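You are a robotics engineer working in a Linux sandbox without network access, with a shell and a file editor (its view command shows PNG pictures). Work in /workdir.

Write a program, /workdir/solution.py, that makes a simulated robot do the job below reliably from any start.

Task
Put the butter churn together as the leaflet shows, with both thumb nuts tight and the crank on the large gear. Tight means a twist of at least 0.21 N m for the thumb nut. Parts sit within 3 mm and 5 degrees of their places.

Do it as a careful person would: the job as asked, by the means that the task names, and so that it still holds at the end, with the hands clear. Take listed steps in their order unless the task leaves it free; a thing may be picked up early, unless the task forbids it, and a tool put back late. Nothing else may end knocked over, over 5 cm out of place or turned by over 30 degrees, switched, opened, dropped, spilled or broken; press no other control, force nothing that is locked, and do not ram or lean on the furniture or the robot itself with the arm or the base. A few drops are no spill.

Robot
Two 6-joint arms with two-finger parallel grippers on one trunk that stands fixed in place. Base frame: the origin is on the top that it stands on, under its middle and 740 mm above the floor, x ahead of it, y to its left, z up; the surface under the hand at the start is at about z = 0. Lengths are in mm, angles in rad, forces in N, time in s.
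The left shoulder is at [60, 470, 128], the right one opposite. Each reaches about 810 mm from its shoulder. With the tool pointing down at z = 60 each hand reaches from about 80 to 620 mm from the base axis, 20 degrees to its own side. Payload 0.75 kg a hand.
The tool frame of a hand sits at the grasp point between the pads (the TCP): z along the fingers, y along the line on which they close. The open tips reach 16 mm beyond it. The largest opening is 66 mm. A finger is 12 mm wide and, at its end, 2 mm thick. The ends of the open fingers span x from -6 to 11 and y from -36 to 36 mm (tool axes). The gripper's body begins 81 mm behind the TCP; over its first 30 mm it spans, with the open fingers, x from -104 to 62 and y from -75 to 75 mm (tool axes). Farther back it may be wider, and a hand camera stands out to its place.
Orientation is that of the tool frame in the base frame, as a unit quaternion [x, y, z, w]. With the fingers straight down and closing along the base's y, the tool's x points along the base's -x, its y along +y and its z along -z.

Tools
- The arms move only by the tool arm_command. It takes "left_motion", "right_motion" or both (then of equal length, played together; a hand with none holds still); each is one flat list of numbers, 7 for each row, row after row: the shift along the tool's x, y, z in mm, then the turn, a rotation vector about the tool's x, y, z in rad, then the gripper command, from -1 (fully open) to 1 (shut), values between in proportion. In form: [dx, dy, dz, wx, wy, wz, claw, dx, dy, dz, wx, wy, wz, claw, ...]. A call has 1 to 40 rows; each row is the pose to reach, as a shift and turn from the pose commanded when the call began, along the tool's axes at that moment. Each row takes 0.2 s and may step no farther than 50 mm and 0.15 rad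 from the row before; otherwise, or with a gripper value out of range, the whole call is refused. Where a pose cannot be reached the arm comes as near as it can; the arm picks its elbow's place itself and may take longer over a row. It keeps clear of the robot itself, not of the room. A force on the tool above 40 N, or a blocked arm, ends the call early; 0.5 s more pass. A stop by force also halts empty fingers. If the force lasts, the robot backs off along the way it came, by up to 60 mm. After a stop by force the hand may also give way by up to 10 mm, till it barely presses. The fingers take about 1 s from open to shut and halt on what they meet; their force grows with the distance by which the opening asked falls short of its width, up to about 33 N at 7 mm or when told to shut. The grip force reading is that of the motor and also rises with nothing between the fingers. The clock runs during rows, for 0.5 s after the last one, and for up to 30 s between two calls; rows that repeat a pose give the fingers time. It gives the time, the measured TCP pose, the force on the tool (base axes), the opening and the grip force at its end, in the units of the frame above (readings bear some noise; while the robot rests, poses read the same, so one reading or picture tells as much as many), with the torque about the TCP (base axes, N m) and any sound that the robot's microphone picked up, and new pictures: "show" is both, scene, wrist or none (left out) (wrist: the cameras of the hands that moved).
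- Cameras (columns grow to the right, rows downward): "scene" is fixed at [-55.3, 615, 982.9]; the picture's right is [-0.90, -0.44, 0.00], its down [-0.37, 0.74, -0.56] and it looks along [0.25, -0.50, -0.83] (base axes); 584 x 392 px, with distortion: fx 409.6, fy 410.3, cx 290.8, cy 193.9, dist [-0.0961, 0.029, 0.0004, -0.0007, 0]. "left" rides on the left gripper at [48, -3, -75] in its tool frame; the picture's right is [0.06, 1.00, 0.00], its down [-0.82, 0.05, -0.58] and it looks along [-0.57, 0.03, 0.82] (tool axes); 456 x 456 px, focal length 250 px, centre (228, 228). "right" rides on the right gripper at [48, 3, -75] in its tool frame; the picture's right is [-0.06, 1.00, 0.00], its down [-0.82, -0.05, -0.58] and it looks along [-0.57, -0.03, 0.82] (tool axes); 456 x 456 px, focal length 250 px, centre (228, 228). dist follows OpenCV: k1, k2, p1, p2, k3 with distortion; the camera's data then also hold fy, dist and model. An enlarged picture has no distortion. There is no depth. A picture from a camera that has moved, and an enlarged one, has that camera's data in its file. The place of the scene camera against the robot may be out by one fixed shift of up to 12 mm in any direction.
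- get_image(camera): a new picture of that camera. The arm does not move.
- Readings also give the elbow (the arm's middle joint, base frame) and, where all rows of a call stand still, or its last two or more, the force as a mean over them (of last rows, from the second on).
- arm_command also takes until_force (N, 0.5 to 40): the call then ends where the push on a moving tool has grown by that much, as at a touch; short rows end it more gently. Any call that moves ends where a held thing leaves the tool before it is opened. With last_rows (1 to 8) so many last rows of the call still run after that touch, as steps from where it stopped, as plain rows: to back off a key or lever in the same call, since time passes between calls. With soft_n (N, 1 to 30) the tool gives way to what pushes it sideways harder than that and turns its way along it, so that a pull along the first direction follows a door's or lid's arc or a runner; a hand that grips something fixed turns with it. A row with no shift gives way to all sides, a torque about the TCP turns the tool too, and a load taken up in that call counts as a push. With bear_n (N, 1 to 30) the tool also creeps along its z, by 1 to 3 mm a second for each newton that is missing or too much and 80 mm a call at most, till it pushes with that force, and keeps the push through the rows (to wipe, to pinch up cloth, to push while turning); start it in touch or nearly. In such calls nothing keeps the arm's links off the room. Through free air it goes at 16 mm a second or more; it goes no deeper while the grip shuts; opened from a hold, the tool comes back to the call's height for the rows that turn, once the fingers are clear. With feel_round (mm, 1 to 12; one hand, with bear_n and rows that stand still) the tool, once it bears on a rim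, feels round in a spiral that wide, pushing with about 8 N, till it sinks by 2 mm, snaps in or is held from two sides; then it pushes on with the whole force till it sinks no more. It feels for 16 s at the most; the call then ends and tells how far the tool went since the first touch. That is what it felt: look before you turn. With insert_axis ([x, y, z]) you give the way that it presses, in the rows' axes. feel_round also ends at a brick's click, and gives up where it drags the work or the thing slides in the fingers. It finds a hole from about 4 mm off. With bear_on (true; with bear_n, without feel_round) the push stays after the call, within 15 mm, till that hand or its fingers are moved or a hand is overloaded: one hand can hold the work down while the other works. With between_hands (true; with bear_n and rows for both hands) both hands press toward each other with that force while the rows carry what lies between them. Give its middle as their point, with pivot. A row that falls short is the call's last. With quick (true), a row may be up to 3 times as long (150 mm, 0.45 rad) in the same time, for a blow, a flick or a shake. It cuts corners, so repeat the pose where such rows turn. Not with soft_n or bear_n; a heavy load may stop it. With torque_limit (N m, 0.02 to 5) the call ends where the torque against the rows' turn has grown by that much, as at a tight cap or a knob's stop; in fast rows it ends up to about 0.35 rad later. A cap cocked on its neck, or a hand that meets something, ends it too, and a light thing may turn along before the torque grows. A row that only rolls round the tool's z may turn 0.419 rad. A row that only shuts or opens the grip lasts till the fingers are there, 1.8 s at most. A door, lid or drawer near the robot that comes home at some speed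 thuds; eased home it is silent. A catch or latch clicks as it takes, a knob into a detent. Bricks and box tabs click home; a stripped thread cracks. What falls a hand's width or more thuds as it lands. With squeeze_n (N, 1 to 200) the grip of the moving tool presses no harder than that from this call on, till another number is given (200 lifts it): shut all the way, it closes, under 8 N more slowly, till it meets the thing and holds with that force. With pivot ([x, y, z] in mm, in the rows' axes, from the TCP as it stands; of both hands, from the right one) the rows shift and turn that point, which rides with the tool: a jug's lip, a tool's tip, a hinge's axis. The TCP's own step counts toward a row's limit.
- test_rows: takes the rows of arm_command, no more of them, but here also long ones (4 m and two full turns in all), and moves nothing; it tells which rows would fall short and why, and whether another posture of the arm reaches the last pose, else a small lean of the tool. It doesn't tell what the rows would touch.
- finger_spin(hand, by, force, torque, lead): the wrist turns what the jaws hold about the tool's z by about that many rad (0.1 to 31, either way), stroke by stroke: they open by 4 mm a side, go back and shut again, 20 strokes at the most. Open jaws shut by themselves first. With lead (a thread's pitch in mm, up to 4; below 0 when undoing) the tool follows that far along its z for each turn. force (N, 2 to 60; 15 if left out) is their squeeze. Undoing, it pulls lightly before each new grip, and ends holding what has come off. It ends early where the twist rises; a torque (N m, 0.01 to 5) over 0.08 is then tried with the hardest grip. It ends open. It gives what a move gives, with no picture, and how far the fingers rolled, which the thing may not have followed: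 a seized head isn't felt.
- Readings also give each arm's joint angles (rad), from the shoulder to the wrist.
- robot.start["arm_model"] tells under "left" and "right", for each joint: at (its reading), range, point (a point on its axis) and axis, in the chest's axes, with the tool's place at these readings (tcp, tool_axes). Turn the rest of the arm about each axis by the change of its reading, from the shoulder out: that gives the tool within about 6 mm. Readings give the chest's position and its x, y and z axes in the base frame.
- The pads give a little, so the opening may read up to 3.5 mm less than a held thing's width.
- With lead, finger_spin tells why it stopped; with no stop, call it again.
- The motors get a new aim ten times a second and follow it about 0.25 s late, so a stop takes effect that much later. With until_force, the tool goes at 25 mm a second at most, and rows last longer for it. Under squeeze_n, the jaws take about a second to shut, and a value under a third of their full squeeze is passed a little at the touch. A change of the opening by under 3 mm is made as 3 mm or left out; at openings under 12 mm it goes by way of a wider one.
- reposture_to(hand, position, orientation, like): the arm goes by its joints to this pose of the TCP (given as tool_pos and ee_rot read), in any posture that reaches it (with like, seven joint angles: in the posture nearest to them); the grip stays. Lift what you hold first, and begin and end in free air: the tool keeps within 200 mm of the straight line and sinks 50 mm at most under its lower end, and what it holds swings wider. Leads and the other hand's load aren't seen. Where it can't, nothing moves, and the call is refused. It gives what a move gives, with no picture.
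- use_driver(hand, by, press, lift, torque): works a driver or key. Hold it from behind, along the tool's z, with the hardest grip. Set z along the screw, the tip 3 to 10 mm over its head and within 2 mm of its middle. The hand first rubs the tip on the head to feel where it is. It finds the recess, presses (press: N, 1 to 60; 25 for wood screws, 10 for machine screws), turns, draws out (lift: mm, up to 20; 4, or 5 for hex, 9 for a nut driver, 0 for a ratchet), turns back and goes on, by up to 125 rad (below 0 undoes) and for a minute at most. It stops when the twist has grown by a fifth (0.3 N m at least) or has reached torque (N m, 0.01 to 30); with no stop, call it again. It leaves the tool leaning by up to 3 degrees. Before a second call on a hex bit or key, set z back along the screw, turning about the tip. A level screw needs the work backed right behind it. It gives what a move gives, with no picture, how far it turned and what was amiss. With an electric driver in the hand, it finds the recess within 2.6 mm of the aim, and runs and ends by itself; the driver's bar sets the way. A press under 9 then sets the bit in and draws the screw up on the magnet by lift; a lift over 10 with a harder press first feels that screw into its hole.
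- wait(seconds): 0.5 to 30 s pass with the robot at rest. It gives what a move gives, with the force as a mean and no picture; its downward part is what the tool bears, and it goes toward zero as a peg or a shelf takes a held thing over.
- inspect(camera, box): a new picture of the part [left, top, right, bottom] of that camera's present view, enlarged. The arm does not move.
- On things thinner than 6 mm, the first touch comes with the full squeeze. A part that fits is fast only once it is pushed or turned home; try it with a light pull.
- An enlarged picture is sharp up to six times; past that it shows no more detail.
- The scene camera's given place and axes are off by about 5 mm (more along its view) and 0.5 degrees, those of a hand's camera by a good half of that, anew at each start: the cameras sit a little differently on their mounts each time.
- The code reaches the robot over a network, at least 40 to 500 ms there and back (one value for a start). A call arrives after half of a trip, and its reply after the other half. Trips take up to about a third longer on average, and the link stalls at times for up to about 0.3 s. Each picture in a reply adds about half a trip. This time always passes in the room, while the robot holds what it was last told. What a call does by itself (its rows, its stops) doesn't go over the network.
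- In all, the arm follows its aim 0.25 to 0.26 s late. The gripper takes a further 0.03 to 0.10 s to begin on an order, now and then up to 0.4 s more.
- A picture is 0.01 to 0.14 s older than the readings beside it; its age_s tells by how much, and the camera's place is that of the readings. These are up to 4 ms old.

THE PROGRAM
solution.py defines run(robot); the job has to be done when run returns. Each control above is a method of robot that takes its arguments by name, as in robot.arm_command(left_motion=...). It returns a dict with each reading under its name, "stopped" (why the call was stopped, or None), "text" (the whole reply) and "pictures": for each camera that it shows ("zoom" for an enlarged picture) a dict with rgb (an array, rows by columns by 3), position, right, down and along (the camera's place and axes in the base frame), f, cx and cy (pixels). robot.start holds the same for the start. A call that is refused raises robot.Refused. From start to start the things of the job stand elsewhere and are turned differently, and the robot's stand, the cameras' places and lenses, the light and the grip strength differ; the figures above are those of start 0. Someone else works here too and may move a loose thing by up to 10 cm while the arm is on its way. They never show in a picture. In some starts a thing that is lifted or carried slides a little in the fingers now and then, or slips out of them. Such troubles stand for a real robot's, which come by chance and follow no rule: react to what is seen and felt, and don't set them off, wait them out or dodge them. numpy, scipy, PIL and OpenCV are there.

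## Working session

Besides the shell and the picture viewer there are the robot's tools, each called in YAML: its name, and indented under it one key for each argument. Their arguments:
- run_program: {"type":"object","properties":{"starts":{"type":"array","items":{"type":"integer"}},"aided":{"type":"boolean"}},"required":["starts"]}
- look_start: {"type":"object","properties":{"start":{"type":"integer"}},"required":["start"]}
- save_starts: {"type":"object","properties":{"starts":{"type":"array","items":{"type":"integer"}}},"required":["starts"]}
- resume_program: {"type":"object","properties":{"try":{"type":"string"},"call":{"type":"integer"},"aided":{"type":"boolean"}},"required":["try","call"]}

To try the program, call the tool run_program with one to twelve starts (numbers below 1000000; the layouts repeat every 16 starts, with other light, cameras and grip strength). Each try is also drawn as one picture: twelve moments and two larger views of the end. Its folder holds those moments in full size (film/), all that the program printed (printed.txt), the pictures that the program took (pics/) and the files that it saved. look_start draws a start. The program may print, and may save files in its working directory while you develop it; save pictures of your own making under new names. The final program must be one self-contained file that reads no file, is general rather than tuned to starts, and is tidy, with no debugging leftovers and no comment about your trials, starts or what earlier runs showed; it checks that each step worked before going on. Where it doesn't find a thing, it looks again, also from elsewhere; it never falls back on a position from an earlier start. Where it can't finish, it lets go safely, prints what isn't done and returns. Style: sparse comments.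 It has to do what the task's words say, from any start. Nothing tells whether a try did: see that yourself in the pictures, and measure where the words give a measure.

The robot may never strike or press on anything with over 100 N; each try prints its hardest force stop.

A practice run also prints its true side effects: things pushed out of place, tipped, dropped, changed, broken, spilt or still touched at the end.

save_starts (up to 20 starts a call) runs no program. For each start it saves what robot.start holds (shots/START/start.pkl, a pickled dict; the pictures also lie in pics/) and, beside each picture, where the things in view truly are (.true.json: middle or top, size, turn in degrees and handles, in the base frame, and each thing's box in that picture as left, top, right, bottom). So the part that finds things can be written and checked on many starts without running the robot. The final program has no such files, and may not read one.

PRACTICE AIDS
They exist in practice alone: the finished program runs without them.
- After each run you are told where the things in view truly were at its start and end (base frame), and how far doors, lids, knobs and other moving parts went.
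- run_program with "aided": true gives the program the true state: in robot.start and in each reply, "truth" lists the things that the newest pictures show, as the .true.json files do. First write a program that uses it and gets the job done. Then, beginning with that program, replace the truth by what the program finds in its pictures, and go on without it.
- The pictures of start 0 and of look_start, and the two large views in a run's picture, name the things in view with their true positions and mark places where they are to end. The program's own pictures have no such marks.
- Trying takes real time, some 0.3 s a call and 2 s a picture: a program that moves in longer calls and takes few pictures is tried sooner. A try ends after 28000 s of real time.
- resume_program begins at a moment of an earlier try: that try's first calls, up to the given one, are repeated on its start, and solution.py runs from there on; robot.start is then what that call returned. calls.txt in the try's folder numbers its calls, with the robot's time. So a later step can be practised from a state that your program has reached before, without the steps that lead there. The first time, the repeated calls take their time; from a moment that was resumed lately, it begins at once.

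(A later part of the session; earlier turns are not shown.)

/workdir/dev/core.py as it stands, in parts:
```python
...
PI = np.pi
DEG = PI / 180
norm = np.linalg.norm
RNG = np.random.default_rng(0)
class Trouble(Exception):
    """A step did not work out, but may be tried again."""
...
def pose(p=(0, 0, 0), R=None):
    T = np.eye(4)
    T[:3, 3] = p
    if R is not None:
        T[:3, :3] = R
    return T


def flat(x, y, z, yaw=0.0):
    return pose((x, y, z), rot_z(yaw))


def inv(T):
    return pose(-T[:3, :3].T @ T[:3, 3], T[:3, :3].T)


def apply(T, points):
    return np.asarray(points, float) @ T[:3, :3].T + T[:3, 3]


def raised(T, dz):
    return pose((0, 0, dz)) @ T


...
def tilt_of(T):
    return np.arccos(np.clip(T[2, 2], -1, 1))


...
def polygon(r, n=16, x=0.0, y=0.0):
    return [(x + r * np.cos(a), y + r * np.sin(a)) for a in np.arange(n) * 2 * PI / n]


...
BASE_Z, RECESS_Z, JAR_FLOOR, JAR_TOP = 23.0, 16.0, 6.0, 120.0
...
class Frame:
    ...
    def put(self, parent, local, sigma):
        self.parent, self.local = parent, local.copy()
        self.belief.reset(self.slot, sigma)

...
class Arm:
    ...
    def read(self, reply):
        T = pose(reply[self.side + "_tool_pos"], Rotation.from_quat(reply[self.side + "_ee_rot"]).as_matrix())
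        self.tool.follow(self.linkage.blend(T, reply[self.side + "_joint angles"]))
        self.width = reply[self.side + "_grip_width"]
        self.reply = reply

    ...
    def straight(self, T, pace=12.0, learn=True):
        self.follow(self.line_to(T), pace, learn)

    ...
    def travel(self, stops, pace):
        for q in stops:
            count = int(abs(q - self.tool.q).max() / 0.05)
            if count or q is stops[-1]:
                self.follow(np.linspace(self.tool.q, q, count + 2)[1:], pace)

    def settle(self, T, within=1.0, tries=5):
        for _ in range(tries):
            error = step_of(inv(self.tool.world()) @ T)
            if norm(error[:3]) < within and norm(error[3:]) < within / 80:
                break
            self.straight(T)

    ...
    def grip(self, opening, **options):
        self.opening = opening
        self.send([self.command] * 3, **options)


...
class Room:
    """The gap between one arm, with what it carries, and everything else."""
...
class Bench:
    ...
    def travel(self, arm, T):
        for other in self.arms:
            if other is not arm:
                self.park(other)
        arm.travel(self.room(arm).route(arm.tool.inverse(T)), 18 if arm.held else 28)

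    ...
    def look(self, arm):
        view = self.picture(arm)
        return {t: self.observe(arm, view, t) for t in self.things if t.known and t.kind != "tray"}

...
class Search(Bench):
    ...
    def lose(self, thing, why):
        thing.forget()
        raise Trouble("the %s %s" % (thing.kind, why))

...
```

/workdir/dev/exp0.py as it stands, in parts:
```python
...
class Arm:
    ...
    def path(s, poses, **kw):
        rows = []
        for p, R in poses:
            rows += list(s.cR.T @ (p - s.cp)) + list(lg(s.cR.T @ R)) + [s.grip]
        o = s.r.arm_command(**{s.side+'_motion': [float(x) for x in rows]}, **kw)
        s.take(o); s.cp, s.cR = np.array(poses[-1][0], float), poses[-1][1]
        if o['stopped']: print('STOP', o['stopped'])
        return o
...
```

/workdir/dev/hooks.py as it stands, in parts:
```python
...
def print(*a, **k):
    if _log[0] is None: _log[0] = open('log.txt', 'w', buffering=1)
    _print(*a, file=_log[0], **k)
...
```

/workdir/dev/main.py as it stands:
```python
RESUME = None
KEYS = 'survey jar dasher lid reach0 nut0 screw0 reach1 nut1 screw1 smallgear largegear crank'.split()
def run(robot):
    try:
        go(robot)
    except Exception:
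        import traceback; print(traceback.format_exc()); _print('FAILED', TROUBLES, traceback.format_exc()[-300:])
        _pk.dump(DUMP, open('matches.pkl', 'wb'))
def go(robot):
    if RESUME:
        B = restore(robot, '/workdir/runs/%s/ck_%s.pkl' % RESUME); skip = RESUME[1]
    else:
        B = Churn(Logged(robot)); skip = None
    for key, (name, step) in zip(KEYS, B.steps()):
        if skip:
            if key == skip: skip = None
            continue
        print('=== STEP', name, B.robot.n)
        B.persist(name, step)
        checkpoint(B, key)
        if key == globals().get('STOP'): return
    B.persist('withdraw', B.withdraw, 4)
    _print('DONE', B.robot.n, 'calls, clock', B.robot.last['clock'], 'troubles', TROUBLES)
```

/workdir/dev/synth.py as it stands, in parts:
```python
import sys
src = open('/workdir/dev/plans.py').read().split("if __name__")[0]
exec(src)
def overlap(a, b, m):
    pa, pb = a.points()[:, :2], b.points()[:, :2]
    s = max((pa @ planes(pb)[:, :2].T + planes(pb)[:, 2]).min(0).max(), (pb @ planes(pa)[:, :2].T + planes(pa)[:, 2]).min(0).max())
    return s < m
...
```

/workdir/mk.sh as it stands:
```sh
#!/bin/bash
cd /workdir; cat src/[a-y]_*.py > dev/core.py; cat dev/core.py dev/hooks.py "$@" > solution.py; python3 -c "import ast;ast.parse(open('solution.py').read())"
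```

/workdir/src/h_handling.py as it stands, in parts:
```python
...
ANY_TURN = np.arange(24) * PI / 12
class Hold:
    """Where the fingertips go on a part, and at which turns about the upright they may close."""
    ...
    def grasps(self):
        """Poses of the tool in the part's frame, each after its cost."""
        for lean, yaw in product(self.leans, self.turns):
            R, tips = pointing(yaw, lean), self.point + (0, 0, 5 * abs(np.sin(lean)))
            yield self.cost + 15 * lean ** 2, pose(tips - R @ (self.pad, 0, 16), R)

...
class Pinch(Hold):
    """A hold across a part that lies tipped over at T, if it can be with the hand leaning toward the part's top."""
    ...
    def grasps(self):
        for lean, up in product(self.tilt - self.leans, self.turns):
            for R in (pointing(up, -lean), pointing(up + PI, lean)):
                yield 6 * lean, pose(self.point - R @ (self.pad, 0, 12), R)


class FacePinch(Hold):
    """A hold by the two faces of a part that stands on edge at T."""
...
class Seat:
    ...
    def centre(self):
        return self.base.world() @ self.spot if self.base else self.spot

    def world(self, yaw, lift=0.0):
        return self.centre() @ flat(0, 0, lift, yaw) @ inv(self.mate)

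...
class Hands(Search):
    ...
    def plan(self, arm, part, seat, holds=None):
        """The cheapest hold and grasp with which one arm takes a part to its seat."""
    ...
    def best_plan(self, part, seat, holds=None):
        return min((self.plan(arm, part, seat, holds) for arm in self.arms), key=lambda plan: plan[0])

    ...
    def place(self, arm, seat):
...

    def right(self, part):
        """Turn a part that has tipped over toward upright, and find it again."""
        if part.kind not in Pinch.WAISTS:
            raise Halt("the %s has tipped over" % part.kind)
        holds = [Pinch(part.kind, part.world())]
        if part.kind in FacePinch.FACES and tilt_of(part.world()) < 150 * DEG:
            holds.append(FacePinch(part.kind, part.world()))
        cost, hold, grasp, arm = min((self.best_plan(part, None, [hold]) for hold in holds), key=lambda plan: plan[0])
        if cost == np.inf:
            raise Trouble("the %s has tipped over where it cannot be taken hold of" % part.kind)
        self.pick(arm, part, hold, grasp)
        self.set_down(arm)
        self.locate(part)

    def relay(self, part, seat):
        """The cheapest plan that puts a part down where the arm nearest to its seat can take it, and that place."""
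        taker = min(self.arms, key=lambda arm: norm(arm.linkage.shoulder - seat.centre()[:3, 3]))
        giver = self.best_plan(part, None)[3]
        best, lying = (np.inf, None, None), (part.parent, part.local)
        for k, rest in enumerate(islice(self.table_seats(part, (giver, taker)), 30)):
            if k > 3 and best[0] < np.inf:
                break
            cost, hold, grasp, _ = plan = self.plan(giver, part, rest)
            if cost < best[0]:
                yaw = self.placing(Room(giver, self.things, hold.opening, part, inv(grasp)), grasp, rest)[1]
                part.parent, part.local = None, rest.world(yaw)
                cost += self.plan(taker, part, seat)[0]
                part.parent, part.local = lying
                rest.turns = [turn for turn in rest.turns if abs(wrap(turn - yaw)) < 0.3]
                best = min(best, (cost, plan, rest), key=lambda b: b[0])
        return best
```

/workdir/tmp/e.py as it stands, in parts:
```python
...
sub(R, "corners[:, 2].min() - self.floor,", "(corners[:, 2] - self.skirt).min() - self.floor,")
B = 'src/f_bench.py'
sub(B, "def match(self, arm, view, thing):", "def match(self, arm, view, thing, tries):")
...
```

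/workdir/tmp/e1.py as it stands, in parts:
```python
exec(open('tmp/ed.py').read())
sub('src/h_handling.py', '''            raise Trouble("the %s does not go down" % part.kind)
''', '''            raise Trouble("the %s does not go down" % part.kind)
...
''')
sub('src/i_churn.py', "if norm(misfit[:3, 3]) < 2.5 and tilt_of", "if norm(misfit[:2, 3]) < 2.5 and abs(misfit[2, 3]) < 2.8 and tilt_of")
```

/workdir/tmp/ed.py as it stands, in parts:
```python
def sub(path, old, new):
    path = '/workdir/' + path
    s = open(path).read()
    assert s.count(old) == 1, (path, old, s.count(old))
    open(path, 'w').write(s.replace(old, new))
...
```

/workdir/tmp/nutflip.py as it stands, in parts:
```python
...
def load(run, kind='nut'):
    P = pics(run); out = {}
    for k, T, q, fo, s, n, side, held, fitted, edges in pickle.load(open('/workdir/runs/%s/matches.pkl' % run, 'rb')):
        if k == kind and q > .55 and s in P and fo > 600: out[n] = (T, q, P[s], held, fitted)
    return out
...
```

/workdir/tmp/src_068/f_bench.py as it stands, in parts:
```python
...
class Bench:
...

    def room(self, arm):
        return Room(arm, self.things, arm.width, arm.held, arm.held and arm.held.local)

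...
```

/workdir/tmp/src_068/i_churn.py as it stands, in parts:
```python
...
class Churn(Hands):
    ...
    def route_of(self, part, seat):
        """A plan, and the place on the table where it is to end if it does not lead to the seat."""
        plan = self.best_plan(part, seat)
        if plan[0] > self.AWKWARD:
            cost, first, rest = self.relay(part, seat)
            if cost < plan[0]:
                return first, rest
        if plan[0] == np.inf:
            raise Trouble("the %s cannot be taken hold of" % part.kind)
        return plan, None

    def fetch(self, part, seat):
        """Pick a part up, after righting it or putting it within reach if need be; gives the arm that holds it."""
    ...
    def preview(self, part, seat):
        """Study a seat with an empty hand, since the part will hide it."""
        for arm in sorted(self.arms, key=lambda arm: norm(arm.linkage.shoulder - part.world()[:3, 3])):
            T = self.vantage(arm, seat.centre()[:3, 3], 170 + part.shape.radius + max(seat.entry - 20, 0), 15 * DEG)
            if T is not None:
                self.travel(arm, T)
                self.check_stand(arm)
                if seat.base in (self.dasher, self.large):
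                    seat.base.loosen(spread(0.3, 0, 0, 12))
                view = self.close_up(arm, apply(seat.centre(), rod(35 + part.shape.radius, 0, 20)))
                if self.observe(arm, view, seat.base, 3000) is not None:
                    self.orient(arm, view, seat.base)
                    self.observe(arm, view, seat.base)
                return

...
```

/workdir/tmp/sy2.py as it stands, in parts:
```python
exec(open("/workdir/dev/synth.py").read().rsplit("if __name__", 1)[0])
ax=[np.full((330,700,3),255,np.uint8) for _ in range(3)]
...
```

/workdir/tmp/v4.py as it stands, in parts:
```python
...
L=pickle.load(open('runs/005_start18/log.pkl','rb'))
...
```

View /workdir/tmp/v.png

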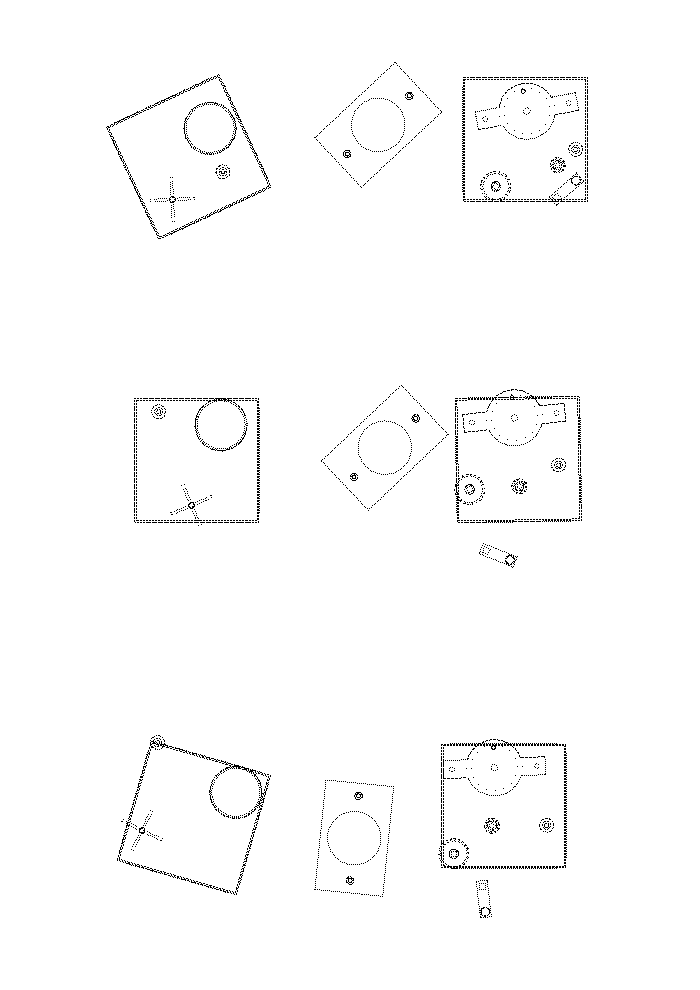

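```bash
cd /workdir; python3 - <<'E'
import sys; sys.path.insert(0,'tmp')
from ed import *
sub('src/h_handling.py','''    def relay(self, part, seat):
        """The cheapest plan that puts a part down where the arm nearest to its seat can take it, and that place."""
        taker = min(self.arms, key=lambda arm: norm(arm.linkage.shoulder - seat.centre()[:3, 3]))
''','''    def relay(self, part, seat, taker):
        """The cheapest plan that puts a part down where taker can bring it to its seat, and that place."""
''')
sub('src/i_churn.py','''        if plan[0] > self.AWKWARD:
            cost, first, rest = self.relay(part, seat)
            if cost < plan[0]:
                return first, rest
''','''        for taker, bearable in zip(self.nearest_arms(seat.centre()), (self.AWKWARD, 3 * self.AWKWARD)):
            if plan[0] > bearable:
                cost, first, rest = self.relay(part, seat, taker)
                if cost < plan[0]:
                    return first, rest
''')
sub('src/i_churn.py','''        for arm in sorted(self.arms, key=lambda arm: norm(arm.linkage.shoulder - part.world()[:3, 3])):
''','''        for arm in self.nearest_arms(part.world()):
''')
sub('src/f_bench.py','''    def room(self, arm):
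''','''    def nearest_arms(self, T):
        return sorted(self.arms, key=lambda arm: norm(arm.linkage.shoulder - T[:3, 3]))

    def room(self, arm):
''')
E
./mk.sh dev/main.py; export OMP_NUM_THREADS=1 OPENBLAS_NUM_THREADS=1; python3 dev/synth.py 8 9 & python3 dev/synth.py 42 43; wait
cat > tmp/dropmap.py <<'E'
exec(open("/workdir/dev/synth.py").read().rsplit("if __name__", 1)[0])
def built(n):
    B = load(n)
    for t in B.things:
        if not t.known: t.put(None, flat(330, 480, 4) if t.kind == 'nut' else flat(100, 900, 0), np.zeros(6)); t.known = True
    for t, z in ((B.jar, RECESS_Z), (B.dasher, 22), (B.lid, B.LID_Z)): t.put(B.stand, flat(0, 0, z), np.zeros(6)); t.fitted = True
    return B
rng = np.random.default_rng(int(sys.argv[1])); res = {}
t0 = time.time()
while time.time() - t0 < 400:
    B = built(rng.integers(16)); part = [B.nuts[0], B.small, B.large, B.crank][rng.integers(4)]
    home = part.world()[:2, 3].copy(); c = B.stand.world()[:2, 3]
    k = rng.integers(len(part.shape.lies)) if rng.random() < .5 else 0
    p = home + rng.uniform(0.1, 1) * (c - home) + rng.normal(0, 45, 2)
    part.put(None, flat(*p, 1.5, rng.uniform(-PI, PI)) @ part.shape.lies[k], np.zeros(6))
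    if any(overlap(part, o, 1) for o in B.things if o is not part and o.kind != 'tray' and not o.fitted): continue
    for o in B.things[9:]:
        if abs(apply(inv(o.world()), (*p, 0))[:2]).max() < 122: part.local = raised(part.local, 3.5)
    if k:
        holds = [Pinch(part.kind, part.world())] + ([FacePinch(part.kind, part.world())] if tilt_of(part.world()) < 150 * DEG else [])
        cost = min(B.best_plan(part, None, [h])[0] for h in holds)
    else: cost = B.best_plan(part, None)[0]
    r = res.setdefault((part.kind, int(k)), [0, 0]); r[0] += 1
    if cost == np.inf:
        r[1] += 1; L = inv(B.stand.world()) @ part.world()
        near = min(((norm(o.world()[:2, 3] - p), o.kind) for o in B.things[4:9] if o is not part))
        rim = min(abs(abs(apply(inv(o.world()), (*p, 0))[:2]).max() - 122) for o in B.things[9:])
        print(part.kind, k, 'at', p.round(), 'in stand', L[:2, 3].round(), 'near %.0f %s' % near, 'rim %.0f' % rim, flush=True)
print(sorted(res.items()))
E
(python3 tmp/dropmap.py 1 > tmp/dm1.txt 2>&1 &); python3 tmp/dropmap.py 2 > tmp/dm2.txt 2>&1; sleep 5; tail -qn1 tmp/dm1.txt tmp/dm2.txt; cat tmp/dm1.txt tmp/dm2.txt | grep " at " | sort | awk 'NR%3==0' | head -50
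```

```text
8 stand 390,-16,133 moved 9/-7 jar l3| das l7 L24| lid*r l4| drag(-3)| nut r4 L12| nut l3| sma r5 L12| lar r6 L24| cra*r r10 L24 t24
42 stand 404,-29,-46 moved 10/-7 jar l3 L12| das*l r6 L24| lid*r l4 L12| drag(-5)| nut r4 L12| nut l4 L12| sma r4 L12| lar r4| cra r11 L12 t32
[(('crank', 0), [75, 2]), (('crank', 1), [14, 1]), (('crank', 2), [9, 1]), (('crank', 3), [12, 1]), (('crank', 4), [8, 0]), (('large gear', 0), [61, 0]), (('large gear', 1), [26, 0]), (('large gear', 2), [20, 1]), (('nut', 0), [93, 3]), (('nut', 1), [21, 4]), (('nut', 2), [31, 3]), (('small gear', 0), [60, 0]), (('small gear', 1), [18, 4]), (('small gear', 2), [12, 4]), (('small gear', 3), [14, 0])]
[(('crank', 0), [64, 0]), (('crank', 1), [8, 1]), (('crank', 2), [15, 0]), (('crank', 3), [12, 1]), (('crank', 4), [16, 0]), (('large gear', 0), [68, 0]), (('large gear', 1), [15, 1]), (('large gear', 2), [10, 0]), (('nut', 0), [107, 5]), (('nut', 1), [22, 5]), (('nut', 2), [21, 4]), (('small gear', 0), [66, 1]), (('small gear', 1), [18, 0]), (('small gear', 2), [11, 0]), (('small gear', 3), [10, 0])]
crank 1 at [ 193. -296.] in stand [-180.  286.] near 98 nut rim 4
crank 3 at [ 297. -220.] in stand [  44. -100.] near 85 large gear rim 37
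large gear 2 at [ 336. -150.] in stand [  8. 109.] near 160 small gear rim 54
nut 0 at [403.  51.] in stand [-127.    3.] near 340 large gear rim 95
nut 0 at [527. 219.] in stand [ 226. -140.] near 494 large gear rim 37
nut 1 at [223. 180.] in stand [135.  68.] near 395 large gear rim 41
nut 1 at [373. 218.] in stand [149. -94.] near 451 large gear rim 13
nut 1 at [427. 167.] in stand [187.  -7.] near 455 large gear rim 42
nut 2 at [145. 439.] in stand [212.  68.] near 486 large gear rim 59
nut 2 at [491. 335.] in stand [218. 286.] near 535 large gear rim 22
nut 2 at [529. 128.] in stand [ 136. -130.] near 416 large gear rim 100
small gear 1 at [249.  69.] in stand [-33. 102.] near 272 large gear rim 155
small gear 2 at [ 299. -137.] in stand [-125.  117.] near 51 large gear rim 0
small gear 2 at [423. -68.] in stand [138.   4.] near 209 large gear rim 113
```

```bash
cd /workdir; cp -r src tmp/src_070; python3 - <<'E'
import sys; sys.path.insert(0,'tmp')
from ed import *
sub('src/h_handling.py','''    def right(self, part):
''','''    def pushes(self, arm, part):
        """Strokes of the shut fingertips through a part, as (cost, start, end); cheap ones lead to open table."""
        points, others = part.points(), [t for t in self.things if t is not part]
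        before, during = Room(arm, self.things, 0), Room(arm, others, 0)
        foot = np.r_[points.mean(0)[:2], points[:, 2].min() + 4]
        for way in np.c_[polygon(1, 12), np.zeros(12)]:
            ahead = foot + 40 * way
            space = min(norm((np.vstack([during.points, during.fixed]) - ahead)[:, :2], axis=1).min(), 500 - ahead[0])
            behind = foot + way * (((points - foot) @ way).min() - 11)
            for cost, start in Hold(behind, 0, ANY_TURN[::2], leans=(0, 20, -20, 40, -40)).grasps():
                end = pose(51 * way) @ start
                cost += before.cost(start) - min(space, 90) / 4 + self.whim * RNG.random()
                if cost < np.inf:
                    cost += before.cost(raised(start, self.HOVER), 4) + during.cost(pose(25 * way) @ start)
                    yield cost + during.cost(end), start, end

    def nudge(self, part):
        """Push a part that cannot be taken hold of a little way off; it has to be found anew."""
        options = [(*push, arm) for arm in self.arms for push in self.pushes(arm, part) if push[0] < np.inf]
        if not options:
            raise Trouble("the %s lies where it cannot be got at" % part.kind)
        _, start, end, arm = min(options, key=lambda option: option[0])
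        arm.grip(0)
        self.travel(arm, raised(start, self.HOVER))
        self.look(arm)
        arm.straight(raised(start, 8))
        arm.settle(start, 1.5)
        arm.straight(end, 4)
        self.lose(part, "had to be pushed clear")

    def right(self, part):
''')
sub('src/h_handling.py','''            raise Trouble("the %s has tipped over where it cannot be taken hold of" % part.kind)
''','''            self.nudge(part)
''')
sub('src/i_churn.py','''        if plan[0] == np.inf:
            raise Trouble("the %s cannot be taken hold of" % part.kind)
''','''        if plan[0] == np.inf:
            if not part.fitted and self.best_plan(part, None)[0] == np.inf:
                self.nudge(part)
            raise Trouble("the %s cannot be taken to its place" % part.kind)
''')
sub('tmp/dropmap.py',"""'rim %.0f' % rim, flush=True)""","""'rim %.0f' % rim, end=' ')
        t1 = time.time(); options = [(*push, arm) for arm in B.arms for push in B.pushes(arm, part) if push[0] < np.inf]
        if options:
            c, s, e, arm = min(options, key=lambda o: o[0]); w = (e - s)[:3, 3]
            part.local = pose(w * 40 / 51) @ part.local
            if k:
                holds = [Pinch(part.kind, part.world())] + ([FacePinch(part.kind, part.world())] if tilt_of(part.world()) < 150 * DEG else [])
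                cost = min(B.best_plan(part, None, [h])[0] for h in holds)
            else: cost = B.best_plan(part, None)[0]
            print('PUSH %d %s c%.0f lean %.0f way %s then %.0f t%.0f' % (len(options), arm.side, c, 180 - tilt_of(s) / DEG, w[:2].round(), cost, time.time() - t1), flush=True)
        else: print('NOPUSH', flush=True)""")
E
./mk.sh dev/main.py; export OMP_NUM_THREADS=1 OPENBLAS_NUM_THREADS=1; (python3 tmp/dropmap.py 1 > tmp/dm1.txt 2>&1 &); python3 tmp/dropmap.py 2 > tmp/dm2.txt 2>&1; sleep 5; cat tmp/dm1.txt tmp/dm2.txt | grep " at \|rror" | sort | cut -c1-150
```

```text
crank 0 at [ 113. -401.] in stand [ -64. -331.] near 215 large gear rim 137 NOPUSH
crank 0 at [70. -8.] in stand [-204.  249.] near 205 large gear rim 130 PUSH 2 right c11 lean 40 way [ 0. 51.] then 9 t2
crank 1 at [ 193. -296.] in stand [-180.  286.] near 98 nut rim 4 PUSH 34 right c-5 lean 0 way [51.  0.] then 11 t2
crank 1 at [ 372. -206.] in stand [-137. -210.] near 107 large gear rim 12 PUSH 55 right c-5 lean 0 way [  0. -51.] then 9 t2
crank 2 at [ 244. -213.] in stand [  -4. -106.] near 110 large gear rim 43 PUSH 5 right c6 lean 40 way [ 44. -26.] then 20 t1
crank 3 at [ 297. -220.] in stand [  44. -100.] near 85 large gear rim 37 NOPUSH
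crank 3 at [542. -95.] in stand [ 44. 128.] near 297 large gear rim 123 NOPUSH
large gear 1 at [ 258. -130.] in stand [ -55. -100.] near 211 small gear rim 88 PUSH 6 right c4 lean 40 way [ 44. -26.] then 13 t1
large gear 2 at [ 336. -150.] in stand [  8. 109.] near 160 small gear rim 54 PUSH 4 right c2 lean 20 way [51.  0.] then inf t1
nut 0 at [131. 417.] in stand [194.  87.] near 469 large gear rim 78 NOPUSH
nut 0 at [308.  97.] in stand [ 5. 84.] near 355 large gear rim 126 PUSH 1 left c19 lean 40 way [-26. -44.] then inf t2
nut 0 at [403.  51.] in stand [-127.    3.] near 340 large gear rim 95 NOPUSH
nut 0 at [492. 152.] in stand [164. -97.] near 419 large gear rim 76 NOPUSH
nut 0 at [494. 136.] in stand [148. -97.] near 405 large gear rim 92 NOPUSH
nut 0 at [527. 219.] in stand [ 226. -140.] near 494 large gear rim 37 NOPUSH
nut 0 at [546. 247.] in stand [ 252. -162.] near 528 large gear rim 56 NOPUSH
nut 0 at [581. 273.] in stand [364. 105.] near 560 large gear rim 122 NOPUSH
nut 1 at [223. 180.] in stand [135.  68.] near 395 large gear rim 41 PUSH 14 left c3 lean 20 way [-26. -44.] then inf t1
nut 1 at [359.  48.] in stand [27. 96.] near 319 large gear rim 164 PUSH 4 left c3 lean 40 way [-44.  26.] then 17 t1
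nut 1 at [373. 218.] in stand [149. -94.] near 451 large gear rim 13 PUSH 4 left c-1 lean 20 way [ 26. -44.] then inf t1
nut 1 at [420. -40.] in stand [ 73. -81.] near 211 large gear rim 128 NOPUSH
nut 1 at [422.  77.] in stand [-138.   43.] near 363 large gear rim 148 NOPUSH
nut 1 at [427. 167.] in stand [187.  -7.] near 455 large gear rim 42 PUSH 17 left c-5 lean 20 way [-44. -25.] then inf t1
nut 1 at [435.  80.] in stand [147.   7.] near 319 large gear rim 93 NOPUSH
nut 1 at [482. 114.] in stand [133. -53.] near 425 large gear rim 106 NOPUSH
nut 2 at [145. 439.] in stand [212.  68.] near 486 large gear rim 59 NOPUSH
nut 2 at [170. 393.] in stand [161.  54.] near 435 large gear rim 46 NOPUSH
nut 2 at [308. 210.] in stand [151. -22.] near 429 large gear rim 16 PUSH 9 left c5 lean 20 way [51.  0.] then 23 t2
nut 2 at [507. 418.] in stand [ -93. -486.] near 698 large gear rim 20 NOPUSH
nut 2 at [514.  31.] in stand [  42. -104.] near 331 large gear rim 197 NOPUSH
nut 2 at [529. 128.] in stand [ 136. -130.] near 416 large gear rim 100 NOPUSH
small gear 0 at [392. -38.] in stand [-130.  -23.] near 187 large gear rim 96 NOPUSH
small gear 1 at [ 262. -218.] in stand [ -16. -100.] near 96 large gear rim 38 PUSH 1 right c14 lean 40 way [ 26. -44.] then 17 t1
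small gear 1 at [249.  69.] in stand [-33. 102.] near 272 large gear rim 155 PUSH 10 left c2 lean 40 way [26. 44.] then 15 t2
small gear 1 at [251. -87.] in stand [-135.   68.] near 128 large gear rim 81 PUSH 14 right c-4 lean 20 way [ 44. -26.] then inf t1
small gear 1 at [386. -85.] in stand [-141.  -70.] near 190 large gear rim 83 NOPUSH
small gear 2 at [ 299. -137.] in stand [-125.  117.] near 51 large gear rim 0 NOPUSH
small gear 2 at [317. -69.] in stand [  -4. -101.] near 98 large gear rim 49 PUSH 3 right c5 lean 40 way [51.  0.] then inf t1
small gear 2 at [423. -68.] in stand [138.   4.] near 209 large gear rim 113 NOPUSH
```

```bash
cd /workdir; rm -r src; cp -r tmp/src_070 src; ./mk.sh dev/main.py; grep -c nudge solution.py
```

```text
0
```

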